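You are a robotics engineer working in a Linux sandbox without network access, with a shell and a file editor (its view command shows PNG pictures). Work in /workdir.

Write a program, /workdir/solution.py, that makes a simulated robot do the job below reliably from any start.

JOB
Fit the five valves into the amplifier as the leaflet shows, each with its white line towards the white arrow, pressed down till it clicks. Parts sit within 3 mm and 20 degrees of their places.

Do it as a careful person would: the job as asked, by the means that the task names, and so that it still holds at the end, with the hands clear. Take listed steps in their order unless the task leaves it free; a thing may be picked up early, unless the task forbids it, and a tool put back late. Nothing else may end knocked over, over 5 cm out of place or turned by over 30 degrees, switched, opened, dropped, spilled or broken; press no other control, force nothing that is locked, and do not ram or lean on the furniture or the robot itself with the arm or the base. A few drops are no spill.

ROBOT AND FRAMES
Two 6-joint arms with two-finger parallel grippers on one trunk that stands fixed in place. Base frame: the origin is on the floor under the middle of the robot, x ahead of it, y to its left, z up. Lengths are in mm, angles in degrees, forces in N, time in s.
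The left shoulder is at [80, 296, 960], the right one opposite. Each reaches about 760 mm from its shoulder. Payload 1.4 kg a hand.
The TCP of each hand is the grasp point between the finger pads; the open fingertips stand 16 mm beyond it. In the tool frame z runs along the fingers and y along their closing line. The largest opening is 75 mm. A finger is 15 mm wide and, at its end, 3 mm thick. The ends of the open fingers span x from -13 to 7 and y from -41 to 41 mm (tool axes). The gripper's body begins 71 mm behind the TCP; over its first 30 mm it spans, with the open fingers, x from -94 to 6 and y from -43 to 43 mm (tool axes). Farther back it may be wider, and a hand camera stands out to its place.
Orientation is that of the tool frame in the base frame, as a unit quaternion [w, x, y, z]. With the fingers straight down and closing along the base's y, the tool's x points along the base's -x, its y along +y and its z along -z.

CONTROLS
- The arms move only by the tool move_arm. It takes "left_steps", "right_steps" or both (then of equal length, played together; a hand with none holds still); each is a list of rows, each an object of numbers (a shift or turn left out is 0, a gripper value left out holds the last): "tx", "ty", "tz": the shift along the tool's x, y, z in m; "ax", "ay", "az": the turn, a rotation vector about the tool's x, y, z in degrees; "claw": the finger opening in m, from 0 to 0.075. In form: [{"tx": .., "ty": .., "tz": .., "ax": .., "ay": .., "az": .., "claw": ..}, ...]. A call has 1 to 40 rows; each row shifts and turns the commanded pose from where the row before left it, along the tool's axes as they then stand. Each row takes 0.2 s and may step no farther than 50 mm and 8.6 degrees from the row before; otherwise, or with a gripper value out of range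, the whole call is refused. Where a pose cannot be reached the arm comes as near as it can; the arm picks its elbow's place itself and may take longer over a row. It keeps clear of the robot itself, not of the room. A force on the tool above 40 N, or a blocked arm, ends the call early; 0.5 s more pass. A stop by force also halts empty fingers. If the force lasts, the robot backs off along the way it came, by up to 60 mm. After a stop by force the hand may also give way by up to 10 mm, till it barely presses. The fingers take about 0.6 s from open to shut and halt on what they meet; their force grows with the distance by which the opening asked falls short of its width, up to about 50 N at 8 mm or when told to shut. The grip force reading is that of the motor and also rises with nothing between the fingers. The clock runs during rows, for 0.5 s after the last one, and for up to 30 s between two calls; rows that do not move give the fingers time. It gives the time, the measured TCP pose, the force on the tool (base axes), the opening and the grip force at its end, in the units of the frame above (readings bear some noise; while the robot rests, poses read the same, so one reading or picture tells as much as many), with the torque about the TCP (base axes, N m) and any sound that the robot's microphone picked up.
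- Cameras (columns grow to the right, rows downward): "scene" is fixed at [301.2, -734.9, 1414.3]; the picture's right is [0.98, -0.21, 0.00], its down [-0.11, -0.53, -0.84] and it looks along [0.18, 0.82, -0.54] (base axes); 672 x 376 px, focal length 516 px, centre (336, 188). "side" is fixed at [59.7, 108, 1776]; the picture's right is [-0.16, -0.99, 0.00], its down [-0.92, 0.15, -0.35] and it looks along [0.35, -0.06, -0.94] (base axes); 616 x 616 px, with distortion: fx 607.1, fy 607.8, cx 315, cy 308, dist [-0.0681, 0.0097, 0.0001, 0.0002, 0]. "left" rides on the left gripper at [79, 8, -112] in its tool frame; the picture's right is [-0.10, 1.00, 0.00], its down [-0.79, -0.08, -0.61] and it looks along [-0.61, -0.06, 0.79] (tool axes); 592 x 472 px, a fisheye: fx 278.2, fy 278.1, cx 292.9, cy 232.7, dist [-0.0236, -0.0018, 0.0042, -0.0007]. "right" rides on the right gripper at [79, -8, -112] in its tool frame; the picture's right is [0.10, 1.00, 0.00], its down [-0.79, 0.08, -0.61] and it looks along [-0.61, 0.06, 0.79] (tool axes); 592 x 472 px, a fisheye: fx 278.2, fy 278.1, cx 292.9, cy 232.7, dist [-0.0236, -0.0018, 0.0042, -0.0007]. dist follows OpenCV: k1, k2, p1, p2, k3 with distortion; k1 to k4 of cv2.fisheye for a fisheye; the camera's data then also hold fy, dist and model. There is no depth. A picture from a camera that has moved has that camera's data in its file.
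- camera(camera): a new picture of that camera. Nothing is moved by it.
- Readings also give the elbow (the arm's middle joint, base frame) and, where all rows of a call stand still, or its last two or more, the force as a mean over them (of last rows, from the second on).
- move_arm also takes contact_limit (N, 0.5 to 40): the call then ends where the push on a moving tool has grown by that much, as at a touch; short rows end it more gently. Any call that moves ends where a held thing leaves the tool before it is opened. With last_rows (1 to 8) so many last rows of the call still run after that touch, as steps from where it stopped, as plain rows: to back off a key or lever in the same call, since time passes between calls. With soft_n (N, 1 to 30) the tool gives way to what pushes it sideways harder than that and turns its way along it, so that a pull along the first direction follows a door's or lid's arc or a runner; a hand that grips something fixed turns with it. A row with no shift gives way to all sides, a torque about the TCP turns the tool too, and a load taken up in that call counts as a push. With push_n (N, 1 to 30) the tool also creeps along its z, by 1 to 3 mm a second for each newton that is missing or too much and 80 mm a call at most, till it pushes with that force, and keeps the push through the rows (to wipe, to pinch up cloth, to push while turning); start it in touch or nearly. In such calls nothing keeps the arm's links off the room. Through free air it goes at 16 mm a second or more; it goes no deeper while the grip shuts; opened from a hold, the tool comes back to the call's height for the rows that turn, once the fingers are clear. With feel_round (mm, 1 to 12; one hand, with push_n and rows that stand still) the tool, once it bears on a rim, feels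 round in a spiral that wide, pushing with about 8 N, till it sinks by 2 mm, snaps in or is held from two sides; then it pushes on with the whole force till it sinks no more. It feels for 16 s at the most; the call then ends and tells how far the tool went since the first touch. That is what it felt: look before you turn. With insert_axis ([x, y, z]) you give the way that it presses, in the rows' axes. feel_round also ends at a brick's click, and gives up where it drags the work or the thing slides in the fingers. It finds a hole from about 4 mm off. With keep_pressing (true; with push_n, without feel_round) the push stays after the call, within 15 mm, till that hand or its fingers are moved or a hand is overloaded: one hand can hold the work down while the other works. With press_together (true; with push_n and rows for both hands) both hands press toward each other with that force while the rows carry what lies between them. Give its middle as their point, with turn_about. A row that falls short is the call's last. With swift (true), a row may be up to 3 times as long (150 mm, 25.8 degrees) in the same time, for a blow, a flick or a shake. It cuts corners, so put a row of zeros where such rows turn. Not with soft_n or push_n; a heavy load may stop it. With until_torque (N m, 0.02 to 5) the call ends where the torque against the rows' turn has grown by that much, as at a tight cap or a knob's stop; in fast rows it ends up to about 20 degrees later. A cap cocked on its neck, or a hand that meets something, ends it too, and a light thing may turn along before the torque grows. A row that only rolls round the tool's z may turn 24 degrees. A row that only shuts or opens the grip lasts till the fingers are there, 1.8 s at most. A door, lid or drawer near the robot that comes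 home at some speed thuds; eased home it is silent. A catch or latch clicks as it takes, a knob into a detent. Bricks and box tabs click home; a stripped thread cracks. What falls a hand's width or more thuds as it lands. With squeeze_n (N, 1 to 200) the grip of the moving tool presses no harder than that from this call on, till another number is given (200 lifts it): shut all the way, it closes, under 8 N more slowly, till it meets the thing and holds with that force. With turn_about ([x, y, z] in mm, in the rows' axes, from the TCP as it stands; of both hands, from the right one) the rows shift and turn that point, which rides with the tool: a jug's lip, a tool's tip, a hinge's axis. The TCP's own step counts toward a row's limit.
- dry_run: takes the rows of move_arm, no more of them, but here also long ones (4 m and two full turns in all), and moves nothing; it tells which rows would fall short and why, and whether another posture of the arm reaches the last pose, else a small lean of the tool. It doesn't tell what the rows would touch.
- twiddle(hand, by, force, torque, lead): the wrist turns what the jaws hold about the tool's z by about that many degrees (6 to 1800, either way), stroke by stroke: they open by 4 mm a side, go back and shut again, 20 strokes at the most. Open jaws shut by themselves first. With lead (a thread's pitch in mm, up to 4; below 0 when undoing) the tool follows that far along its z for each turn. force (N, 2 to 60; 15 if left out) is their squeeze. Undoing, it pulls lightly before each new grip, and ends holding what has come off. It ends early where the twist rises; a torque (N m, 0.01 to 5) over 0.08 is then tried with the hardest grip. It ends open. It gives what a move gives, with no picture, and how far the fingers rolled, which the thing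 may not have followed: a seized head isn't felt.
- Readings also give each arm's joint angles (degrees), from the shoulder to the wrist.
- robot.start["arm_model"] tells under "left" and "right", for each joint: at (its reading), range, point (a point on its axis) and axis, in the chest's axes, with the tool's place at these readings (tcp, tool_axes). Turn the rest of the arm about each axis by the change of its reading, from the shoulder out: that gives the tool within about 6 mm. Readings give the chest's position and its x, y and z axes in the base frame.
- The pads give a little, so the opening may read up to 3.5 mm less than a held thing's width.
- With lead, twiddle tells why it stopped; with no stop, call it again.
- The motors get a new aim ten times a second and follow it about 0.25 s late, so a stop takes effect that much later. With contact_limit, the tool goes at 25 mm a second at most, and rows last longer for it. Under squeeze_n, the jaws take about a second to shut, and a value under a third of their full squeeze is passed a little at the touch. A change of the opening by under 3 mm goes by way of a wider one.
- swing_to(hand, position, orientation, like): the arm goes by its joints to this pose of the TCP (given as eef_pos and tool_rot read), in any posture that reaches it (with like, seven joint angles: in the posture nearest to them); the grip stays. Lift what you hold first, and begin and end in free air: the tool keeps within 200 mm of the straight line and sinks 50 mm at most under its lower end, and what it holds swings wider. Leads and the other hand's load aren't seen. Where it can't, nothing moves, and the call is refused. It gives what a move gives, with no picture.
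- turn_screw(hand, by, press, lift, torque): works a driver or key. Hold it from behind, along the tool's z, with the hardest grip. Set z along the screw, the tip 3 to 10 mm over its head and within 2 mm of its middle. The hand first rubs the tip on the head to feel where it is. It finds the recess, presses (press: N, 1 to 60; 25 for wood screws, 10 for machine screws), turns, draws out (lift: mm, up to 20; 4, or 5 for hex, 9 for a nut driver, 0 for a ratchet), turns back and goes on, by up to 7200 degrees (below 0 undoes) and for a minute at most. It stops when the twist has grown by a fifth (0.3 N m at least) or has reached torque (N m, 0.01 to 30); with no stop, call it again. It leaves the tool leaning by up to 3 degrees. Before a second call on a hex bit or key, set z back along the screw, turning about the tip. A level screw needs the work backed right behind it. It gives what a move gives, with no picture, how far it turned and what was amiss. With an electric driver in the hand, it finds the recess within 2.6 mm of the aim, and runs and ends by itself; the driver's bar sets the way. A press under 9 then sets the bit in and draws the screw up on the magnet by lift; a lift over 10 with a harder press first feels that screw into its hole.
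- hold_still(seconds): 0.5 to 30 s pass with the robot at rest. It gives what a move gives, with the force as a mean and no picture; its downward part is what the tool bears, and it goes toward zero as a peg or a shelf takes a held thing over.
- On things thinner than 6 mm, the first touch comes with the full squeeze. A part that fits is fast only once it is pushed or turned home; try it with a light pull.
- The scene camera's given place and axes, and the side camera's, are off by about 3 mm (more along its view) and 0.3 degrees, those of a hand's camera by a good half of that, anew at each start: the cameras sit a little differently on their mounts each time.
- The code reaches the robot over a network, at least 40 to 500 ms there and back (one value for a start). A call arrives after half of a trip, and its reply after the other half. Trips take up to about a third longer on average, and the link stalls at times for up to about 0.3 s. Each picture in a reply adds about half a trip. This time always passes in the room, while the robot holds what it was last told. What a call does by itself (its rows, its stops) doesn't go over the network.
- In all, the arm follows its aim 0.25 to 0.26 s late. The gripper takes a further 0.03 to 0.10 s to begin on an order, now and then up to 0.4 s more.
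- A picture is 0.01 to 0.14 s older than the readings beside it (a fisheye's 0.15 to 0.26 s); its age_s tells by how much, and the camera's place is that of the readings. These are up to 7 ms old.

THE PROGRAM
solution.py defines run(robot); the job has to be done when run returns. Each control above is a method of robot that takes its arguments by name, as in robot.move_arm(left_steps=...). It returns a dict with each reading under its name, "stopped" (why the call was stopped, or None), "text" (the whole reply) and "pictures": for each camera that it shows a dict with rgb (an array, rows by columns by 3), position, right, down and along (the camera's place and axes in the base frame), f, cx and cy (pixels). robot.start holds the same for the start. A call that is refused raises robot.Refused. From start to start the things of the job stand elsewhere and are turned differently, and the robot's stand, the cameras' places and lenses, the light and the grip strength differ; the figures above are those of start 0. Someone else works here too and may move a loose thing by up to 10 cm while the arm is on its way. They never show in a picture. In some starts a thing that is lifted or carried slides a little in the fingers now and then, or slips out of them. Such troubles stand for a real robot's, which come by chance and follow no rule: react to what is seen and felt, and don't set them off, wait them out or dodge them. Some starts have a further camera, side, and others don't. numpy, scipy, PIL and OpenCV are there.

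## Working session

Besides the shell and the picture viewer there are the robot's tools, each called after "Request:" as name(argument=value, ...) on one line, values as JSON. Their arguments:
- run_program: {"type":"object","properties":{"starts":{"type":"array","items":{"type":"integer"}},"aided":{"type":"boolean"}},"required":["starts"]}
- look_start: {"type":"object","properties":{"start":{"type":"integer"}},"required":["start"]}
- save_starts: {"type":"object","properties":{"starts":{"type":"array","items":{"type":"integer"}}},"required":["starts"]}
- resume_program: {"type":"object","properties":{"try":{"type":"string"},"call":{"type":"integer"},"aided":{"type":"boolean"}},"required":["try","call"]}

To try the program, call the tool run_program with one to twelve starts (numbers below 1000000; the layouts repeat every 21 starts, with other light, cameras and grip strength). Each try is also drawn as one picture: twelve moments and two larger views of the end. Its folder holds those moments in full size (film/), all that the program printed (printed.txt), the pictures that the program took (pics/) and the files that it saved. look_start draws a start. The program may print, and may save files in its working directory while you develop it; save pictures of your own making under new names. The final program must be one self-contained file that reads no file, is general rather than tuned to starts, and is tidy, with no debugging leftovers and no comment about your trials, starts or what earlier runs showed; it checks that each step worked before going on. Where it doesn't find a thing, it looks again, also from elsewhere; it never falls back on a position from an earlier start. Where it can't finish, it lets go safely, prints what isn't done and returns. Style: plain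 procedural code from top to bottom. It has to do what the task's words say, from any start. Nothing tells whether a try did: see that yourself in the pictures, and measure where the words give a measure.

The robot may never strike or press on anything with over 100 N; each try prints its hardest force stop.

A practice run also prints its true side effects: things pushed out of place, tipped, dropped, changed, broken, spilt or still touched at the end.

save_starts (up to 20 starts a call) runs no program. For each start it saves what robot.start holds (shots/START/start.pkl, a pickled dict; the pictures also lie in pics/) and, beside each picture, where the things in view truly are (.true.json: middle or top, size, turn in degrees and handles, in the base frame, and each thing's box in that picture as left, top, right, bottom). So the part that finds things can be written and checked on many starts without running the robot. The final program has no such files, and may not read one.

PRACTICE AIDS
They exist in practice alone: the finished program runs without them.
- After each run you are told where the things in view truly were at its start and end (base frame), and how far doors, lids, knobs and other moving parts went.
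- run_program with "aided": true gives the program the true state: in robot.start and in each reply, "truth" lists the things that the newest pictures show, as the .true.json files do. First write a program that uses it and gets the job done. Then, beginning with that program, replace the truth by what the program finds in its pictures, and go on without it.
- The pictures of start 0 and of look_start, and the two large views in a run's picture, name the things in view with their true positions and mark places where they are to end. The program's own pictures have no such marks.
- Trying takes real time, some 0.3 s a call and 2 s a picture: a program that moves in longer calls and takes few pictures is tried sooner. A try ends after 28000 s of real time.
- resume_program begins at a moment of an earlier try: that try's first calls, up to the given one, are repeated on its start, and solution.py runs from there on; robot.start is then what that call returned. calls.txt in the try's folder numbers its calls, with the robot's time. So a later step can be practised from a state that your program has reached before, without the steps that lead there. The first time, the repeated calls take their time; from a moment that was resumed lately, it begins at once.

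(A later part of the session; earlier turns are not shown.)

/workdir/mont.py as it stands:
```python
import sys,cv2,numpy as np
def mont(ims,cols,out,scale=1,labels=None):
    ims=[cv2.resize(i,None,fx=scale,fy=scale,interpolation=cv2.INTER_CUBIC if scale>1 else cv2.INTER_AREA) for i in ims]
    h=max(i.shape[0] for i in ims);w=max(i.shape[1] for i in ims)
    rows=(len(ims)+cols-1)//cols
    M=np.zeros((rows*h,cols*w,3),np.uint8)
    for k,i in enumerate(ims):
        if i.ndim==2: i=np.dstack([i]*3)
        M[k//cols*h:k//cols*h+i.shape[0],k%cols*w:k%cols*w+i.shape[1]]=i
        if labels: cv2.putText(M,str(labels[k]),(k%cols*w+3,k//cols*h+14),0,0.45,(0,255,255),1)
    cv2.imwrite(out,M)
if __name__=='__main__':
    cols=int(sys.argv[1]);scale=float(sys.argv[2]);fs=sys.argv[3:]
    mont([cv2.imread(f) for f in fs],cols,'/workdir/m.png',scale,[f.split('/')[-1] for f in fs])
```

```bash
cd /workdir; cat src/g_act.py src/h_run.py exp/dbg.py
```

```text
# ---------------------------------------------------------------- handling

def carry_pose(arm, foot, axis, line):
    """The tool's pose at which the held valve has this foot, axis and line."""
    held_foot, held_axis, held_line = arm["grasp"]
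    frame = np.array([line, np.cross(axis, line), axis]).T
    R = frame @ np.array([held_line, np.cross(held_axis, held_line), held_axis])
    return foot - R @ held_foot, R


def relax(arm):
    """Aim at where the arm is, so that it presses on nothing."""
    command(arm, [read_joints(arm) + arm["trim"]])


def touch_down(arm, farthest):
    """Sink by small steps until the hand stays behind."""
    p, R = true_pose(arm)
    for depth in range(2, farthest, 2):
        before, q = (joints_for(arm, p - d * UP, R) for d in (depth - 0.5, depth))
        if not command(arm, [q + arm["trim"] + PLAY * np.clip((q - before) / 0.02, -1, 1)], rest=2):
            break
        if true_pose(arm)[0][2] > p[2] - depth + 7:
            break
    relax(arm)


def let_go(arm, opening):
    """Open the fingers and rise clear of the valve."""
    shape, arm["load"] = SHAPE[arm["load"]["kind"]], None
    set_opening(arm, opening)
    rise(arm, 35 + shape["height"] - shape["grip"], pace=6)


def pick_up(arm, valve, attitude):
    """Lower the open fingers round a valve that has just been seen, centre them by sight, shut them and lift."""
    shape, upright, planned = SHAPE[valve["kind"]], standing(valve), bearing(valve["axis"])

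    def grip_pose():
        turn = align(UP, valve["axis"]) if upright else rz(bearing(valve["axis"]) - planned)
        return grip_point(valve), turn @ attitude

    set_opening(arm, open_width(valve["kind"]))
    p, R = grip_pose()
    if not travel(arm, p + (26 + (shape["height"] - shape["grip"] if upright else shape["radius"])) * UP, R):
        return False
    for gap in (12, 4, 0, 0, 0, 0, 0, 0):
        if not see_valve(look(arm), valve, 16 if gap == 12 else 6):
            return False
        p, R = grip_pose()
        if np.all(np.abs((p - true_pose(arm)[0]) @ R) < (2.5, 1.2, 2.5)):
            break
        if not glide(arm, p + gap * UP, R, tries=2):
            return False
    if np.linalg.norm(p - true_pose(arm)[0]) > 6:
        return False
    note_grasp(arm, valve["foot"], valve["axis"], valve["line"])
    set_opening(arm, 0)
    arm["load"], JOB["surveyed"] = valve, False
    if not (holding(arm) and rise(arm, 12, pace=3) and rise(arm, 20)):
        return False
    if true_pose(arm)[0][2] < p[2] + 10:
        relax(arm)
        let_go(arm, shape["width"] + 14)
        return False
    return see_load(arm)


def put_down(arm, foot, axis, line):
    """Set the held valve on the table, and leave it there."""
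    valve = arm["load"]
    if not travel(arm, *carry_pose(arm, foot + 28 * UP, axis, line)):
        return False
    for gap in (18, 10):
        see_load(arm)
        facing = held_pose(arm)[2]
        line = line if facing @ line > 0.95 else unit(facing - (facing @ axis) * axis)
        if not (holding(arm) and glide(arm, *carry_pose(arm, foot + gap * UP, axis, line), tries=2)):
            return False
    touch_down(arm, 44)
    valve.update(foot=np.r_[held_pose(arm)[0][:2], foot[2]], axis=axis, line=line)
    let_go(arm, open_width(valve["kind"]))
    return True


def land(arm, mouth, line):
    """Steer the held valve by sight until its pins rest in the mouth of a socket."""
    depth = 0
    for _ in range(24):
        if not see_load(arm):
            return False
        foot, axis, facing = held_pose(arm)
        if facing @ line < 0.8 or axis[2] < 0.94:
            return False
        off, gap, square = np.hypot(*(foot - mouth)[:2]), foot[2] - mouth[2], axis[2] > 0.999 and facing @ line > 0.994
        if square and off < 2 and gap < 0.7 + depth / 3:
            return True
        if square and gap < 8 and off < (1.3 if gap > 2.5 else 2):
            depth += 1.5
            moved_on = glide(arm, *carry_pose(arm, mouth - depth * UP, UP, line), pace=2.5)
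        elif gap < 3:
            depth, moved_on = 0, rise(arm, 8 - gap, pace=3)
        else:
            depth, moved_on = 0, glide(arm, *carry_pose(arm, mouth + max(6, gap / 2.2) * UP, UP, line), tries=2)
        if not moved_on:
            return False
    return False


def press(arm, p, R, force):
    """Lean down on the held valve with a force, keeping the hand over p at the attitude R."""
    q = joints_for(arm, np.r_[p[:2], true_pose(arm)[0][2] - 2], R)
    aim = leaning(arm, q, -force * UP) + arm["trim"]
    return command(arm, [(aim + inverse(arm["hand"], *arm["aim"])) / 2, aim])


def insert(arm, index):
    """Set the held valve into its socket and press it down until it clicks."""
    valve, seat, arrow = arm["load"], socket_top(JOB["amp"], index), JOB["amp"]["yaw"] + 180

    def ease(turn):
        return min(margin(joints_for(arm, *carry_pose(arm, seat + 8 * UP, UP, heading(arrow + turn)))), 16) - abs(turn) / 5

    line = heading(arrow + max(range(-8, 9, 2), key=ease))
    if not travel(arm, *carry_pose(arm, seat + 26 * UP, UP, line)):
        return False
    JOB["clicked"], mouth = False, seat
    for nudge in (0, 0, 1.5, -1.5, 2.5, -2.5):
        if not land(arm, mouth - nudge * line, line):
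            return False
        p, R = carry_pose(arm, mouth - nudge * line, UP, line)
        if not (all(press(arm, p, R, force) for force in (2, 4, 6, 8)) and see_load(arm)):
            return False
        foot = held_pose(arm)[0]
        if foot[2] < mouth[2] - 2 or JOB["clicked"]:
            for force in (10, 12, 14, 16, 18, 20):
                last = JOB["clicked"]
                if not press(arm, p, R, force) or last:
                    break
        else:
            # The pins stand on the rim, whose known height shows how far along its ray the camera misjudges them.
            ray = unit(foot - true_pose(arm)[0] - true_pose(arm)[1] @ (79, 0, -112))
            mouth = seat + np.clip(0.7 * (foot[2] - seat[2]) / ray[2], -3, 3) * ray
        relax(arm)
        if JOB["clicked"]:
            valve.update(foot=np.r_[seat[:2], CHASSIS], axis=UP, line=line, seated=True)
            JOB["amp"]["filled"] = index + 1
            let_go(arm, reading(arm, "gripper_width") + 12)
            valve["seated"] = sits_home(arm, valve)
            JOB["amp"]["filled"] = index + valve["seated"]
            return valve["seated"]
        rise(arm, seat[2] + 9 - held_pose(arm)[0][2], pace=3)
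    return False


def plan(valve, places):
    return (*plan_upright(valve, places), None) if standing(valve) else plan_lying(valve)


def lay_down(arm, centre, direction):
    """Lay the held valve on its side, its middle over a place and its top towards a direction."""
    kind, (_, held_axis, held_line) = arm["load"]["kind"], held_pose(arm)
    axis, swing = lying_axes(kind, direction), rz(direction - bearing(held_axis))
    return put_down(arm, resting_feet(kind, centre[None, :2], axis)[0], axis, align(swing @ held_axis, axis) @ swing @ held_line)


def advance(valve, index):
    """Handle a valve once: into its socket if it is due and a hand can turn it right on the way, else nearer to that."""
    arm = min(JOB["arms"], key=lambda a: np.linalg.norm(middle(valve) - shoulder(a)))
    azimuth = bearing(middle(valve) - shoulder(arm))
    for _ in range(3):
        if not inspect(arm, valve, azimuth):
            return False
        places = routes(valve, index)
        cost, best, attitude, bed = plan(valve, places)
        if cost == np.inf or best is arm:
            break
        arm, azimuth = best, bearing(attitude[:, 1]) - 90 if standing(valve) else bearing(middle(valve) - shoulder(best))
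    upright = standing(valve)
    if cost == np.inf or not pick_up(arm, valve, attitude):
        return False
    calibrate()
    if bed:
        return lay_down(arm, *bed)
    first = 0 if upright and valve["sure"] and index == JOB["amp"]["filled"] else 1
    i, line = plan_carry(arm, places[first:])
    if i is None:
        return False
    return insert(arm, index) if i + first == 0 else put_down(arm, places[i + first][0], UP, line)


def free_hand(arm):
    """After a setback: put down whatever the hand still holds, and take it up out of the way."""
    if holding(arm):
        rise(arm, 30, pace=4)
        see_load(arm)
    if holding(arm):
        valve, (_, axis, line) = arm["load"], held_pose(arm)
        places = routes(valve, ORDER.index(valve["kind"]))[1:]
        i, facing = plan_carry(arm, places)
        if i is None or not put_down(arm, places[i][0], UP, facing):
            spots = free_spots(obstacles(valve), 35) or [on_amp(JOB["amp"], (-150, -150, TABLE))]
            spot = max(spots, key=lambda foot: margin(joints_for(arm, *carry_pose(arm, foot, axis, line))))
            lift = SHAPE[valve["kind"]]["radius"] * np.hypot(*axis[:2]) + SHAPE[valve["kind"]]["height"] * max(0, -axis[2])
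            if holding(arm) and not put_down(arm, spot + lift * UP, axis, line):
                touch_down(arm, 200)
    if arm["load"] is not None:
        let_go(arm, reading(arm, "gripper_width") + 14)
    if true_pose(arm)[0][2] < 920:
        rise(arm, 930 - true_pose(arm)[0][2], pace=6)
    set_opening(arm, 75)


# ---------------------------------------------------------------- the job

def next_valve(index, setbacks):
    """The valve to handle next and its socket: one of the kind that is due, or one that stands in its way."""
    def effort(valve):
        cost = upright_costs(valve["kind"], valve["foot"], obstacles(valve)).min() if standing(valve) else plan_lying(valve)[0] + 10
        return cost + np.linalg.norm(valve["foot"] - on_amp(JOB["amp"], (-150, 0, TABLE))) / 50

    loose = [valve for valve in JOB["valves"] if not valve["seated"]]
    due = sorted(((effort(v), i) for i, v in enumerate(loose) if v["kind"] == ORDER[index]))
    free = [loose[i] for cost, i in due if cost < np.inf]
    if free or not due:
        return (free[setbacks // 3 % len(free)] if free else None), index
    others = [v for v in loose if v["kind"] != ORDER[index] and effort(v) < np.inf]
    valve = min(others, key=lambda v: np.linalg.norm(middle(v) - middle(loose[due[0][1]])), default=None)
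    return valve, valve and len(ORDER) - 1 - ORDER[::-1].index(valve["kind"])


def fill_socket(index):
    """Work at one socket until its valve is seated, or too much has gone wrong."""
    setbacks = 0
    for _ in range(20):
        valve, socket = next_valve(index, setbacks)
        if valve is None or not advance(valve, socket):
            setbacks += 1 if valve else 3
            for arm in JOB["arms"]:
                free_hand(arm)
            if setbacks > 8:
                break
            survey()
        elif valve["seated"]:
            return True
    return False


def begin(robot):
    JOB.update(robot=robot, readings=robot.start, amp=None, rack=None, valves=[], clicked=False, surveyed=False)
    JOB["arms"] = [dict(hand=hand, offsets=np.zeros(9), shift=np.zeros(3), twist=np.eye(3), trim=np.zeros(6),
                        sightings=[], load=None, adrift=False) for hand in SIDE]
    for arm in JOB["arms"]:
        arm["aim"] = read_pose(arm)


def run(robot):
    begin(robot)
    if not find_amp():
        print("Not done: the amplifier's sockets were not found, so no valve is fitted.")
        return
    survey()
    for index in range(len(ORDER)):
        if not fill_socket(index):
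            print("Not done: no valve is fitted in", ", ".join(f"V{i + 1}" for i in range(index, len(ORDER))))
            break
    else:
        print("All five valves have clicked home.")
    for arm in JOB["arms"]:
        park(arm)


# ======== development hooks (not part of the final program)
import pickle, builtins, traceback, time
np.set_printoptions(precision=1, suppress=True, linewidth=200)
_F = open('log.txt', 'w'); _LOG = []; _TRUTH = {}; _DEPTH = [0]
def say(*a): builtins.print('%6.1f' % JOB['readings']['time_s'], ' ' * _DEPTH[0], *a, file=_F, flush=True)
_KN = {'small': 'small', 'brown': 'power', 'tall ': 'rectifier'}
def _note(r):
    _TRUTH['last'] = r.get('truth') or []
def true_valve(kind, centre):
    T = [t for t in _TRUTH.get('last', []) if t['name'].endswith('valve') and _KN[t['name'][:5]] == kind]
    return min(T, key=lambda t: np.linalg.norm(np.array(t['centre']) - centre + amp_error())) if T else None
def amp_error():
    if 'amp' not in _TRUTH or not JOB['amp']: return np.zeros(3)
    return np.r_[JOB['amp']['xy'] - _TRUTH['amp'], 0]
def to_world(p):
    return on_amp(JOB['amp'], np.array(p) - (*_TRUTH['amp'], 0))
class _Spy:
    def __init__(s, robot): s.r = robot; s.start = robot.start; s.Refused = robot.Refused; _note(robot.start)
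    def __getattr__(s, name):
        def f(**k):
            r = getattr(s.r, name)(**k)
            if name == 'camera':
                _note(r); _TRUTH['picture'] = r['pictures'][k['camera']]
                for t in _TRUTH['last']:
                    if t['name'] == 'valve amplifier': _TRUTH['amp'] = np.array(t['centre'][:2]) - (22.7, 0)
            else:
                if r.get('stopped'): say('STOP', r['stopped'])
                if r.get('heard'): say('HEARD', r['heard'])
            return r
        return f
def _record(arm, cam):
    fr = [f.name for f in traceback.extract_stack() if not f.name.startswith('_') and f.name not in ('look', 'run', '<module>')][-3:]
    pic = dict(_TRUTH['picture']); rgb = pic.pop('rgb')
    _LOG.append(dict(n=len(_LOG), by=fr, hand=arm['hand'], png=cv2.imencode('.png', rgb)[1], pic=pic, read=read_pose(arm), opening=reading(arm, 'gripper_width'),
        p=cam['p'], R=cam['R'], tcp=cam['tcp'], rot=true_pose(arm)[1], placed=cam['placed'], share=cam.get('share'), amp=dict(JOB['amp']) if JOB['amp'] else None, trueamp=_TRUTH.get('amp'),
        truth=[t for t in _TRUTH['last'] if 'valve' in t['name']], load=arm['load'] and arm['load']['kind'], grasp=arm.get('grasp'), t=JOB['readings']['time_s'],
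        valves=[{k: v[k] for k in ('kind', 'foot', 'axis', 'line', 'seated')} for v in JOB['valves']], rack=JOB['rack']))
_register = register
def register(cam, amp, reach=20):
    c, q = _register(cam, amp, reach)
    _TRUTH['reg'] = 'reg%d q%.2f s%.2f %s %s' % (reach, q, c.get('share', 0), c['tcp'] - cam['tcp'], spin_of(c['R'] @ cam['R'].T))
    return c, q
_place_camera = place_camera
def place_camera(arm, cam):
    _TRUTH['reg'] = ''
    c = _place_camera(arm, cam); _record(arm, c); say('pic', len(_LOG) - 1, arm['hand'][0], c['tcp'], _TRUTH['reg']); return c
def _short(x):
    if isinstance(x, dict): return x.get('hand') or (x['kind'], x['foot']) if 'hand' in x or 'kind' in x else '.'
    if isinstance(x, np.ndarray) and x.shape == (3, 3): return 'az%.0f/t%.0f' % (wrap(bearing(x[:, 1]) - 90), np.degrees(np.arccos(-x[2, 2])))
    if isinstance(x, (tuple, list)): return [_short(y) for y in x] if len(x) < 5 else '..'
    if isinstance(x, np.ndarray): return str(x) if x.size < 7 else '..'
    return round(float(x), 1) if isinstance(x, float) else x
def _trace(name):
    g = globals()[name]
    def _f(*a, **k):
        say(name, *[_short(x) for x in a]); _DEPTH[0] += 1
        try: r = g(*a, **k)
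        finally: _DEPTH[0] -= 1
        if r is not True and r is not None: say(name, '->', _short(r))
        if name == 'survey': say('VALVES', [(v['kind'][:2], middle(v).round().tolist(), 's' if standing(v) else 'L') for v in JOB['valves']], JOB['rack'])
        return r
    globals()[name] = _f
_fit_valve = fit_valve
def fit_valve(*a, **k):
    r = _fit_valve(*a, **k); _TRUTH.setdefault('scores', []).append(round(float(r[3]), 2)); return r
def _vs(kind, foot, axis, line):
    c = foot + axis * SHAPE[kind]['height'] / 2; t = true_valve(kind, c)
    if not t or 'amp' not in _TRUTH: return ''
    return 'err %s tilt %d z %d dyaw %s' % (c - to_world(t['centre']), t['tilt'], t['foot_top_z'][0], '?' if line is None else round(wrap(bearing(line) - t['yaw'] + 90 - JOB['amp']['yaw'])))
_see_load, _see_valve = see_load, see_valve
def see_load(arm):
    _TRUTH['scores'] = []; r = _see_load(arm)
    if not arm['load']: return r
    f, a, l = held_pose(arm)
    say('load' if r else 'LOAD FAILED', f - socket_top(JOB['amp'], min(JOB['amp']['filled'], 4)), 'ax', np.degrees(a[:2]), 'ln %.0f' % wrap(bearing(l) - 180 - JOB['amp']['yaw']), _TRUTH['scores'], 'g', arm['grasp'][0], 'w', reading(arm, 'gripper_width'), _vs(arm['load']['kind'], f, a, l))
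    return r
def see_valve(cam, valve, reach):
    _TRUTH['scores'] = []; r = _see_valve(cam, valve, reach)
    say('see' if r else 'SEE FAILED', valve['kind'][:2], valve['foot'], np.degrees(valve['axis'][:2]), _TRUTH['scores'], valve['sure'], _vs(valve['kind'], valve['foot'], valve['axis'], valve['line']))
    return r
_run = run
def run(robot):
    for n in ('find_amp survey advance inspect plan plan_carry pick_up put_down touch_down insert land let_go free_hand sits_home fill_socket').split():
        if n in globals(): _trace(n)
    _g = press
    def _p(arm, p, R, force):
        r = _g(arm, p, R, force); say('press', force, 'bend %.0f' % np.linalg.norm(spin_of(arm['aim'][1] @ read_pose(arm)[1].T)), true_pose(arm)[0] - p, spin_of(true_pose(arm)[1] @ R.T), reading(arm, 'ft_force')); return r
    globals()['press'] = _p
    t0 = time.time()
    try: _run(_Spy(robot))
    except Exception: builtins.print(traceback.format_exc()[-900:]); say(traceback.format_exc())
    say('END real', round(time.time() - t0), [a['offsets'] for a in JOB['arms']], JOB['amp'])
    pickle.dump(_LOG, open('log.pkl', 'wb'))
```

```bash
cd /workdir; grep -nE 'advance|->|FAILED|STOP|HEARD|VALVES|fill_socket' runs/020_start106/log.txt | cut -c1-260 | head -120
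```

```text
14:  99.2  VALVES [('po', [299.0, 137.0, 807.0], 's'), ('sm', [371.0, 140.0, 809.0], 's'), ('re', [539.0, 168.0, 815.0], 's'), ('po', [316.0, 316.0, 802.0], 's'), ('sm', [367.0, 250.0, 808.0], 's')] {'xy': array([412., 190.]), 'yaw': 0}
15:  99.2  fill_socket 0
16:  99.2   advance ('small', array([371.2, 139.8, 780.9])) 0
25: 145.9    plan -> [0.0, 'right', 'az20/t40', None]
33: 165.1    plan -> [0.0, 'right', 'az10/t40', None]
40: 183.9     SEE FAILED sm [361.  137.  786.8] [ 1.4 -0.6] [0.29] True err [-7.8 -0.1  5.8] tilt 0 z 781 dyaw 7
41: 183.9    pick_up -> False
42: 183.9   advance -> False
51: 240.6   VALVES [('po', [302.0, 140.0, 807.0], 's'), ('re', [540.0, 169.0, 815.0], 's'), ('sm', [374.0, 142.0, 809.0], 's'), ('po', [316.0, 315.0, 803.0], 's'), ('sm', [367.0, 250.0, 808.0], 's')] {'xy': array([412., 194.]), 'yaw': 0}
52: 240.6   advance ('small', array([374.4, 141.8, 781.3])) 0
61: 287.9    plan -> [0.1, 'right', 'az10/t45', None]
69: 307.4    plan -> [0.0, 'right', 'az20/t40', None]
82: 338.3    plan_carry -> [0, '[-1.  0.  0.]']
105: 378.8     HEARD snap
111: 389.4     sits_home -> True
112: 389.4    insert -> True
113: 389.4   advance -> True
114: 389.4  fill_socket 1
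115: 389.4   advance ('small', array([370.1, 252.9, 783.4])) 1
122: 405.0    plan -> [1.1, 'left', 'az-20/t45', None]
135: 434.9    plan_carry -> [0, '[-1.  0.  0.]']
156: 476.0     HEARD snap
162: 486.9     sits_home -> True
163: 486.9    insert -> True
164: 486.9   advance -> True
165: 486.9  fill_socket 2
166: 486.9   advance ('power', array([296.7, 135.9, 760.6])) 2
174: 504.1    plan -> [1.7, 'right', 'az140/t45', None]
179: 529.0     SEE FAILED po [297.9 137.  764.2] [ 1.5 -0.5] [0.32] False err [-5.5 -2.1  4.6] tilt 0 z 760 dyaw -4
181: 529.0    plan -> [8.0, 'left', 'az-110/t40', None]
186: 558.6     SEE FAILED po [299.  132.3 759.9] [0.6 0.3] [0.36] False err [-5.1 -6.3  0.4] tilt 0 z 760 dyaw 18
188: 558.6    plan -> [0.1, 'right', 'az20/t35', None]
191: 570.6     SEE FAILED po [299.  132.3 759.9] [0.6 0.3] [0.29] False err [-5.1 -6.3  0.4] tilt 0 z 760 dyaw -148
192: 570.6    pick_up -> False
193: 570.6   advance -> False
202: 638.5   VALVES [('sm', [511.0, -1.0, 841.0], 's'), ('sm', [511.0, -42.0, 841.0], 's'), ('po', [299.0, 138.0, 806.0], 's'), ('re', [543.0, 169.0, 816.0], 's'), ('po', [320.0, 314.0, 803.0], 's')] {'xy': array([416., 194.]), 'yaw': 0}
203: 638.5   advance ('power', array([298.8, 137.9, 762.9])) 2
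211: 688.9    plan -> [1.7, 'right', 'az140/t45', None]
214: 703.0     SEE FAILED po [297.9 137.3 768.1] [0.8 0.1] [0.0] False err [-5.1 -0.5  8.6] tilt 0 z 760 dyaw -4
216: 707.8     SEE FAILED po [297.9 137.3 768.1] [0.8 0.1] [0.0] False err [-5.1 -0.5  8.6] tilt 0 z 760 dyaw -4
218: 711.2     SEE FAILED po [297.9 137.3 768.1] [0.8 0.1] [0.0] False err [-5.1 -0.5  8.6] tilt 0 z 760 dyaw -4
219: 711.2    inspect -> False
220: 711.2   advance -> False
229: 767.3   VALVES [('sm', [511.0, -1.0, 841.0], 's'), ('sm', [511.0, -42.0, 841.0], 's'), ('po', [301.0, 136.0, 805.0], 's'), ('po', [320.0, 315.0, 804.0], 's'), ('re', [543.0, 169.0, 816.0], 's')] {'xy': array([416., 190.]), 'yaw': 0}
230: 767.3   advance ('power', array([299.8, 136.5, 761.5])) 2
238: 816.0    plan -> [1.8, 'right', 'az140/t45', None]
241: 831.6     SEE FAILED po [298.7 137.8 767.6] [0.9 0.2] [0.0] False err [-4.3  0.   8.1] tilt 0 z 760 dyaw -4
247: 838.9    plan -> [2.8, 'right', 'az-10/t30', None]
265: 998.6    pick_up -> False
266: 998.6   advance -> False
275:1051.4   VALVES [('sm', [511.0, -1.0, 841.0], 's'), ('sm', [511.0, -42.0, 841.0], 's'), ('po', [301.0, 137.0, 806.0], 's'), ('po', [319.0, 314.0, 804.0], 's'), ('re', [544.0, 169.0, 815.0], 's')] {'xy': array([416., 190.]), 'yaw': 0}
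276:1051.4   advance ('power', array([318.3, 314.8, 760.4])) 2
284:1094.6    plan -> [8.0, 'left', 'az-70/t40', None]
302:1142.2    pick_up -> False
303:1142.2   advance -> False
312:1190.6   VALVES [('sm', [511.0, -1.0, 841.0], 's'), ('sm', [511.0, -42.0, 841.0], 's'), ('po', [301.0, 139.0, 805.0], 's'), ('po', [319.0, 315.0, 804.0], 's'), ('re', [543.0, 169.0, 816.0], 's')] {'xy': array([416., 190.]), 'yaw': 0}
313:1190.6   advance ('power', array([318.1, 315.2, 760.2])) 2
321:1230.4    plan -> [8.0, 'left', 'az-70/t40', None]
339:1277.8    pick_up -> False
340:1277.8   advance -> False
349:1326.4   VALVES [('sm', [511.0, -1.0, 841.0], 's'), ('sm', [511.0, -42.0, 841.0], 's'), ('po', [301.0, 128.0, 804.0], 's'), ('re', [542.0, 169.0, 816.0], 's'), ('po', [320.0, 316.0, 803.0], 's')] {'xy': array([416., 190.]), 'yaw': 0}
350:1326.4   advance ('power', array([319.3, 316.3, 759.2])) 2
358:1366.9    plan -> [8.0, 'left', 'az-70/t40', None]
376:1414.1    pick_up -> False
377:1414.1   advance -> False
386:1462.0   VALVES [('sm', [511.0, -1.0, 841.0], 's'), ('sm', [511.0, -42.0, 841.0], 's'), ('po', [301.0, 138.0, 805.0], 's'), ('po', [320.0, 315.0, 803.0], 's'), ('re', [543.0, 170.0, 816.0], 's')] {'xy': array([416., 190.]), 'yaw': 0}
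387:1462.0   advance ('power', array([300.5, 137.7, 761.8])) 2
395:1504.0    plan -> [1.7, 'right', 'az140/t45', None]
402:1521.9    plan -> [3.8, 'left', 'az-70/t50', None]
407:1543.0     SEE FAILED po [300.2 137.1 763.4] [0.3 1.4] [0.43] False err [-3.1  0.   3.9] tilt 0 z 760 dyaw 104
409:1543.0    plan -> [0.2, 'right', 'az30/t35', None]
427:1725.8    pick_up -> False
428:1725.8   advance -> False
437:1776.7   VALVES [('sm', [511.0, -1.0, 841.0], 's'), ('sm', [511.0, -42.0, 841.0], 's'), ('po', [319.0, 314.0, 804.0], 's'), ('re', [542.0, 169.0, 816.0], 's'), ('po', [298.0, 137.0, 808.0], 's')] {'xy': array([416., 190.]), 'yaw': 0}
438:1776.7   advance ('power', array([298.2, 137.8, 764.4])) 2
446:1814.0    plan -> [1.7, 'right', 'az140/t45', None]
449:1826.9     SEE FAILED po [298.9 138.3 766.6] [0.6 0.2] [0.0] False err [-4.2  0.2  7.1] tilt 0 z 760 dyaw -6
451:1830.1     SEE FAILED po [298.9 138.3 766.6] [0.6 0.2] [0.0] False err [-4.2  0.2  7.1] tilt 0 z 760 dyaw -6
453:1833.2     SEE FAILED po [298.9 138.3 766.6] [0.6 0.2] [0.0] False err [-4.2  0.2  7.1] tilt 0 z 760 dyaw -6
454:1833.2    inspect -> False
455:1833.2   advance -> False
464:1879.7   VALVES [('sm', [511.0, -1.0, 841.0], 's'), ('sm', [511.0, -42.0, 841.0], 's'), ('po', [319.0, 314.0, 804.0], 's'), ('re', [543.0, 169.0, 816.0], 's'), ('po', [299.0, 138.0, 806.0], 's')] {'xy': array([416., 190.]), 'yaw': 0}
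465:1879.7   advance ('power', array([298.8, 138.4, 762.5])) 2
473:1917.0    plan -> [1.7, 'right', 'az140/t45', None]
476:1932.5     SEE FAILED po [299.1 138.1 766.1] [0.7 0.2] [0.0] False err [-4.   0.   6.6] tilt 0 z 760 dyaw -8
482:1941.6    plan -> [8.0, 'left', 'az-110/t40', None]
489:1965.7    plan -> [0.9, 'right', 'az-10/t30', None]
492:1972.5     SEE FAILED po [302.7 140.3 752.4] [1.1 1. ] [0.0] False err [-0.1  2.9 -7.1] tilt 0 z 760 dyaw 132
493:1972.5    pick_up -> False
494:1972.5   advance -> False
497:1979.9  fill_socket -> False
```

```bash
cd /workdir; sed -n '1,42p;165,193p' runs/020_start106/log.txt | cut -c1-230; cat lib.py t24.py
```

```text
   0.0  find_amp
   9.9   pic 0 r [ 504.6 -119.   965.4] reg60 q0.70 s1.00 [24.9  6.9 -8.3] [-0.7  4.9 -0.4]
  21.8   pic 1 r [ 491.5 -123.6  917.7] reg60 q0.68 s0.97 [ 0.9 -0.6  1. ] [-0.1  0.7 -0.1]
  28.7   pic 2 r [440.3 -79.1 947. ] reg35 q0.68 s1.00 [ 0.3 -0.9  0.4] [0.3 0.  0. ]
  44.3   pic 3 l [418.5   8.6 959.4] reg60 q0.60 s1.00 [-16.9   9.7  -2.4] [-0.1  5.7  0. ]
  52.5   pic 4 l [457.3  20.9 917.1] reg60 q0.59 s1.00 [-2.   3.9  2. ] [ 0.  -0.1  0.2]
  60.9   pic 5 l [413.4 -28.5 938.9] reg35 q0.63 s1.00 [-1.1 -0.5  1. ] [-0.   0.7 -0.1]
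  60.9  survey
  66.8   pic 6 l [433.2 163.9 990.2] 
  71.3   pic 7 l [424.6 310.  987.4] 
  76.4   pic 8 l [269.8 357.7 994.1] 
  83.8   pic 9 l [263.3 108.7 991.1] 
  99.2   pic 10 r [279.8 -97.2 996. ] reg35 q0.63 s0.98 [1.9 0.4 5.7] [0.4 1.  0. ]
  99.2  VALVES [('po', [299.0, 137.0, 807.0], 's'), ('sm', [371.0, 140.0, 809.0], 's'), ('re', [539.0, 168.0, 815.0], 's'), ('po', [316.0, 316.0, 802.0], 's'), ('sm', [367.0, 250.0, 808.0], 's')] {'xy': array([412., 190.]), 'yaw':
  99.2  fill_socket 0
  99.2   advance ('small', array([371.2, 139.8, 780.9])) 0
  99.2    inspect left ('small', array([371.2, 139.8, 780.9])) -27.3
 138.7     pic 11 l [334.4 159.  895.8] 
 138.7     see sm [369.6 135.4 777.2] [-0.5  0.2] [0.55] False err [-0.2 -1.3 -3.9] tilt 0 z 781 dyaw ?
 138.7     see po [297.9 135.7 757.3] [1.5 0.1] [0.59] False err [-0.5 -1.2 -2.2] tilt 0 z 760 dyaw ?
 138.7     see sm [368.5 245.9 776.6] [ 0.4 -0.3] [0.54] True err [-0.  -1.  -4.4] tilt 0 z 781 dyaw -4
 145.9     pic 12 l [392.8 124.4 902.8] reg35 q0.66 s0.22 [1.4 0.4 2.7] [0.5 0.4 0.4]
 145.9     see sm [367.4 136.1 783.6] [ 0.9 -0.9] [0.47] True err [-1.7 -1.1  2.6] tilt 0 z 781 dyaw 5
 145.9    plan ('small', array([367.4, 136.1, 783.6])) ..
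 145.9    plan -> [0.0, 'right', 'az20/t40', None]
 145.9    inspect right ('small', array([367.4, 136.1, 783.6])) 20.0
 165.1     pic 13 r [321.1 121.9 900.9] reg35 q0.64 s0.81 [-5.8 -0.5  2.2] [0.5 0.5 0.8]
 165.1     see sm [366.1 136.7 784.2] [ 0.7 -0.5] [0.44] True err [-3.1 -0.3  3.2] tilt 0 z 781 dyaw -1
 165.1     see po [294.8 135.7 764.5] [ 0.8 -0. ] [0.63] False err [-4.1 -1.2  5. ] tilt 0 z 760 dyaw ?
 165.1     see po [310.6 313.2 763.4] [ 1.6 -0.3] [0.54] False err [-3.9  1.1  3.9] tilt 0 z 760 dyaw ?
 165.1     see sm [369.6 253.5 779.3] [ 1.1 -0.5] [0.48] True err [ 1.5  6.4 -1.7] tilt 0 z 781 dyaw -4
 165.1    plan ('small', array([366.1, 136.7, 784.2])) ..
 165.1    plan -> [0.0, 'right', 'az10/t40', None]
 165.1    pick_up right ('small', array([366.1, 136.7, 784.2])) az10/t40
 174.8     pic 14 r [358.7 140.2 868.6] reg15 q0.58 s0.88 [-5.7  1.1  1.8] [0.2 0.4 0.8]
 174.8     see sm [362.  137.1 786.3] [ 0.2 -0.5] [0.43] True err [-7.4  0.1  5.3] tilt 0 z 781 dyaw 3
 179.5     pic 15 r [361.8 137.1 845.2] reg15 q0.21 s0.90 [-143.9  -38.1  -68.5] [  2.  -19.4  18.5]
 179.5     see sm [361.  137.  786.8] [ 1.4 -0.6] [0.31] True err [-7.8 -0.1  5.8] tilt 0 z 781 dyaw 7
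 183.9     pic 16 r [362.8 136.6 837.2] reg15 q0.21 s0.89 [-127.6  -15.1  -29.8] [  4.9 -12.8  14.2]
 183.9     SEE FAILED sm [361.  137.  786.8] [ 1.4 -0.6] [0.29] True err [-7.8 -0.1  5.8] tilt 0 z 781 dyaw 7
 183.9    pick_up -> False
 183.9   advance -> False
 486.9  fill_socket 2
 486.9   advance ('power', array([296.7, 135.9, 760.6])) 2
 486.9    inspect left ('power', array([296.7, 135.9, 760.6])) -34.5
 497.1     pic 51 l [261.3 161.1 892. ] 
 497.1     see po [299.6 138.  760. ] [-0.3  0.6] [0.49] False err [-5.3 -0.3  0.5] tilt 0 z 760 dyaw ?
 497.1     see po [317.9 310.6 760.3] [-0.2 -1.2] [0.61] False err [-5.2 -3.9  0.8] tilt 0 z 760 dyaw ?
 504.1     pic 52 l [318.2 124.8 906.6] 
 504.1     see po [298.9 138.4 764.3] [1.  0.3] [0.55] False err [-4.9 -0.2  4.8] tilt 0 z 760 dyaw ?
 504.1    plan ('power', array([298.9, 138.4, 764.3])) ..
 504.1    plan -> [1.7, 'right', 'az140/t45', None]
 504.1    inspect right ('power', array([298.9, 138.4, 764.3])) -220.0
 523.1     pic 53 r [328.  107.4 891.5] reg35 q0.00 s0.00 [0. 0. 0.] [0. 0. 0.]
 523.1     see po [297.9 137.  764.2] [ 1.5 -0.5] [0.39] False err [-5.5 -2.1  4.6] tilt 0 z 760 dyaw -4
 529.0     pic 54 r [255.7 145.8 908. ] reg35 q0.00 s0.00 [0. 0. 0.] [0. 0. 0.]
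 529.0     SEE FAILED po [297.9 137.  764.2] [ 1.5 -0.5] [0.32] False err [-5.5 -2.1  4.6] tilt 0 z 760 dyaw -4
 529.0    plan ('power', array([297.9, 137. , 764.2])) ..
 529.0    plan -> [8.0, 'left', 'az-110/t40', None]
 529.0    inspect left ('power', array([297.9, 137. , 764.2])) -110.0
 552.7     pic 55 l [313.  179.3 895.1] 
 552.7     see po [299.  132.3 759.9] [0.6 0.3] [0.58] False err [-5.1 -6.3  0.4] tilt 0 z 760 dyaw 18
 558.6     pic 56 l [294.7 111.  913.3] reg35 q0.53 s1.00 [3.2 0.5 6.3] [-0.2  0.8 -0.1]
 558.6     SEE FAILED po [299.  132.3 759.9] [0.6 0.3] [0.36] False err [-5.1 -6.3  0.4] tilt 0 z 760 dyaw 18
 558.6    plan ('power', array([299. , 132.3, 759.9])) ..
 558.6    plan -> [0.1, 'right', 'az20/t35', None]
 558.6    pick_up right ('power', array([299. , 132.3, 759.9])) az20/t35
 570.6     pic 57 r [ 410.8  -14.7 1048.2] reg35 q0.64 s1.00 [ 5.8 -0.9  0.7] [-0.2  0.5 -0.5]
 570.6     SEE FAILED po [299.  132.3 759.9] [0.6 0.3] [0.29] False err [-5.1 -6.3  0.4] tilt 0 z 760 dyaw -148
 570.6    pick_up -> False
 570.6   advance -> False
import glob,pickle,sys,time
from scipy.ndimage import maximum_filter
from mont import mont
for f in sorted(glob.glob('/workdir/src/[a-z]_*.py')): exec(compile(open(f).read(),f,'exec'))
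np.set_printoptions(precision=1,suppress=True,linewidth=170)
def rpose(r,h):
    w,x,y,z=r[h+'_tool_rot'];return np.array(r[h+'_eef_pos']),Rotation.from_quat([x,y,z,w]).as_matrix()
def camof(r):
    h=[k for k in r['pictures']][0];p,R=rpose(r['last'],h);c=develop(r['pictures'][h],p,R,r['last'][h+'_gripper_width']);c['rgb']=r['pictures'][h]['rgb'];c['hand']=h;c['rot']=R;return c
def log(d): return pickle.load(open(f'/workdir/runs/{d}/log.pkl','rb'))
AMPS={0:(550,-150),1:(550,-100),2:(600,-50),3:(650,-100),4:(550,-150),5:(550,-150),6:(600,-50),7:(550,-150),8:(550,-150),9:(550,-100),10:(650,-150),12:(550,-150),13:(550,-150),14:(550,-100),16:(550,-100),17:(550,-150),18:(650,-150),19:(550,-100),20:(550,-150)}
def trueamp(d): 
    A=AMPS[int(d.split('start')[1])%21];return dict(xy=np.array([A[0]-22.7,A[1]]),yaw=0.,filled=0)
def view(c,pts,s=4,pad=15,cols=None,box=None):
    uv=project(c,pts);lo=np.maximum(uv.min(0)-pad,0).astype(int);hi=np.minimum(uv.max(0)+pad,[592,472]).astype(int)
    if box is not None: m=(uv.min(0)+uv.max(0))/2;lo=np.clip(m-np.array(box)/2,0,np.array([592,472])-box).astype(int);hi=lo+box
    im=cv2.resize(c['rgb'][lo[1]:hi[1],lo[0]:hi[0],::-1],None,fx=s,fy=s,interpolation=cv2.INTER_CUBIC);im=(255*(im/255.)**.65).astype(np.uint8)
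    for i,u in enumerate(uv): cv2.circle(im,tuple(((u-lo+.5)*s).astype(int).tolist()),1,(0,0,255) if cols is None else cols[i],-1)
    return im[::-1,::-1].copy()
def rec_cam(r):
    pic=dict(r['pic'],rgb=cv2.imdecode(r['png'],1));c=develop(pic,*r['read'],r['opening']);c.update(p=r['p'],R=r['R'],tcp=r['tcp'],rgb=pic['rgb'],placed=r['placed'],rot=r['rot']);return c
KN={'small':'small','brown':'power','tall ':'rectifier'}
def rec_truth(r):
    out=[]
    for t in r['truth']:
        if not t['name'].endswith('valve'): continue
        k=KN[t['name'][:5]];y=r['amp']['yaw'];c=on_amp(r['amp'],np.array(t['centre'])-(*r['trueamp'],0))
        a=UP.copy() if t['tilt']<45 else heading(t['yaw']-90+y)*np.sin(np.radians(t['tilt']))+UP*np.cos(np.radians(t['tilt']))
        f=c-a*SHAPE[k]['height']/2
        if t['tilt']<=1: f[2]=t['foot_top_z'][0]
        out.append(dict(kind=k,foot=f,axis=a,line=heading(t['yaw']-90+y),tilt=t['tilt'],centre=c,held=r['load']==k and np.linalg.norm(c-r['tcp'])<40))
    return out
from lib import *
def crop(c,centre,box,s):
    m=project(c,centre);box=np.array(box);lo=np.clip(m-box/2,0,np.array([592,472])-box).astype(int);hi=lo+box
    im=cv2.resize(c['rgb'][lo[1]:hi[1],lo[0]:hi[0],::-1],None,fx=s,fy=s,interpolation=cv2.INTER_CUBIC);im=(255*(im/255.)**.65).astype(np.uint8)
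    return im,lo
def dots(im,lo,s,uv,col=(0,255,0)):
    for u in uv:
        x,y=((u-lo+.5)*s).astype(int)
        if 0<=x<im.shape[1]-1 and 0<=y<im.shape[0]-1: im[y:y+1,x:x+1]=col
if __name__=='__main__':
    ims=[];lab=[]
    for d in ('017_start70','017_start76'):
        L=log(d)
        for k in ('small','power','rectifier'):
            r=[r for r in L if r['load']==k and r['by'][:2]==['insert','see_load']][4]
            c=rec_cam(r);v=[v for v in rec_truth(r) if v['held']][0]
            im,lo=crop(c,v['centre']-8*UP,(90,220),3.4);ims.append(im[::-1,::-1].copy());lab.append(f"{r['n']} {r['hand'][0]}")
    mont(ims,6,'m.png',labels=lab)
```

```bash
cd /workdir; sed -n '247,266p;284,303p' runs/020_start106/log.txt | cut -c1-230
```

```text
 838.9    plan -> [2.8, 'right', 'az-10/t30', None]
 838.9    pick_up right ('power', array([298.5, 143.5, 767.2])) az-10/t30
 845.9     pic 78 r [ 381.6 -283.  1143.4] 
 845.9     see po [302.2 140.5 765.8] [1.6 1.4] [0.46] False err [-0.2  3.6  6.3] tilt 0 z 760 dyaw 124
 865.4     pic 79 r [285.2 -73.7 983. ] reg35 q0.57 s0.91 [3.3 0.8 3.2] [ 0.2  0.7 -0.1]
 865.4     see po [300.2 135.8 767.5] [ 0.8 -0.5] [0.58] False err [-2.8 -2.5  8. ] tilt 0 z 760 dyaw 124
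 884.2     pic 80 r [282.8 -82.1 977. ] reg15 q0.58 s0.90 [1.  0.2 1. ] [-0.1  0.3 -0.2]
 884.2     see po [300.3 136.2 768.2] [ 1.3 -0.4] [0.59] False err [-2.4 -2.   8.7] tilt 0 z 760 dyaw 124
 904.1     pic 81 r [280.4 -81.  970.2] reg15 q0.56 s0.85 [-0.8  0.5 -0.8] [-0.  -0.2  0.1]
 904.1     see po [299.8 135.1 768.9] [ 0.8 -0.8] [0.61] False err [-3.2 -3.5  9.4] tilt 0 z 760 dyaw 124
 922.7     pic 82 r [282.2 -83.1 973.4] reg15 q0.59 s0.87 [0.4 0.3 0.4] [-0.1  0.1 -0. ]
 922.7     see po [299.8 134.5 769.2] [ 1.  -0.6] [0.6] False err [-3.1 -3.8  9.7] tilt 0 z 760 dyaw 124
 941.3     pic 83 r [281.6 -84.3 973.8] reg15 q0.58 s0.88 [-0.1 -0.1  0.2] [0.1 0.1 0. ]
 941.3     see po [300.4 136.  768.3] [ 1.  -0.7] [0.6] False err [-2.5 -2.4  8.8] tilt 0 z 760 dyaw 124
 961.0     pic 84 r [281.  -81.5 972.4] reg15 q0.57 s0.88 [-0.1 -0.3  0. ] [ 0.  -0.1  0. ]
 961.0     see po [299.8 135.  769.2] [ 0.9 -0.7] [0.6] False err [-3.1 -3.5  9.7] tilt 0 z 760 dyaw 124
 979.8     pic 85 r [281.5 -85.2 972.4] reg15 q0.59 s0.86 [ 0.6 -0.1  0.2] [-0.   0.2 -0. ]
 979.8     see po [299.5 134.5 770.3] [ 1.1 -1.1] [0.61] False err [-3.3 -4.2 10.8] tilt 0 z 760 dyaw 124
 998.6    pick_up -> False
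 998.6   advance -> False
1094.6    plan -> [8.0, 'left', 'az-70/t40', None]
1094.6    pick_up left ('power', array([315.9, 305.9, 763.6])) az-70/t40
1105.1     pic 93 l [315.7 312.8 856.7] 
1105.1     see po [319.1 307.9 763. ] [0.6 1.6] [0.56] False err [-2.1 -3.8  3.5] tilt 0 z 760 dyaw 6
1110.0     pic 94 l [321.  314.  831.3] 
1110.0     see po [320.3 307.7 763.3] [0.3 1.9] [0.52] False err [-1.2 -3.8  3.8] tilt 0 z 760 dyaw 6
1114.5     pic 95 l [328.1 316.5 831.3] 
1114.5     see po [319.7 307.  762.6] [0.7 2.3] [0.51] False err [-1.5 -4.2  3. ] tilt 0 z 760 dyaw 6
1119.0     pic 96 l [328.3 315.9 824.5] 
1119.0     see po [319.5 308.2 763.2] [0.5 2.3] [0.49] False err [-1.9 -3.1  3.7] tilt 0 z 760 dyaw 6
1123.7     pic 97 l [328.9 316.5 825. ] 
1123.7     see po [319.8 307.7 763.1] [0.7 2.1] [0.5] False err [-1.4 -3.7  3.6] tilt 0 z 760 dyaw 6
1128.2     pic 98 l [326.6 315.2 824.4] 
1128.2     see po [319.8 306.6 763. ] [0.3 2.5] [0.47] False err [-1.7 -4.5  3.5] tilt 0 z 760 dyaw 6
1132.9     pic 99 l [328.9 315.4 824.6] 
1132.9     see po [320.3 306.8 762.9] [0.3 1.4] [0.48] False err [-1.2 -5.1  3.4] tilt 0 z 760 dyaw 6
1137.5     pic 100 l [324.3 311.  820.6] 
1137.5     see po [320.3 306.7 762.5] [1.  1.1] [0.49] False err [-0.7 -5.4  3. ] tilt 0 z 760 dyaw 6
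1142.2    pick_up -> False
1142.2   advance -> False
```

```bash
cd /workdir; head -5 runs/020_start106/calls.txt | cut -c1-400; awk '$0 ~ /./' runs/020_start106/calls.txt | wc -l; sed -n '238,248p' runs/020_start106/log.txt | cut -c1-200
```

```text
1 1.2 s move_arm
2 5.0 s move_arm
3 6.8 s move_arm
4 9.9 s move_arm
5 10.2 s camera
727
 816.0    plan -> [1.8, 'right', 'az140/t45', None]
 816.0    inspect right ('power', array([298.7, 137.8, 767.6])) -220.0
 831.6     pic 75 r [ 374.2 -372.7 1140.8] 
 831.6     SEE FAILED po [298.7 137.8 767.6] [0.9 0.2] [0.0] False err [-4.3  0.   8.1] tilt 0 z 760 dyaw -4
 835.5     pic 76 r [ 384.7 -340.1 1143.8] 
 835.5     see po [299.  144.4 767.7] [0.2 0.9] [0.45] False err [-4.5  7.2  8.2] tilt 0 z 760 dyaw -4
 838.9     pic 77 r [ 388.3 -312.7 1146.9] 
 838.9     see po [298.5 143.5 767.2] [1.3 0.4] [0.46] False err [-4.1  5.9  7.7] tilt 0 z 760 dyaw -4
 838.9    plan ('power', array([298.5, 143.5, 767.2])) ..
 838.9    plan -> [2.8, 'right', 'az-10/t30', None]
 838.9    pick_up right ('power', array([298.5, 143.5, 767.2])) az-10/t30
```

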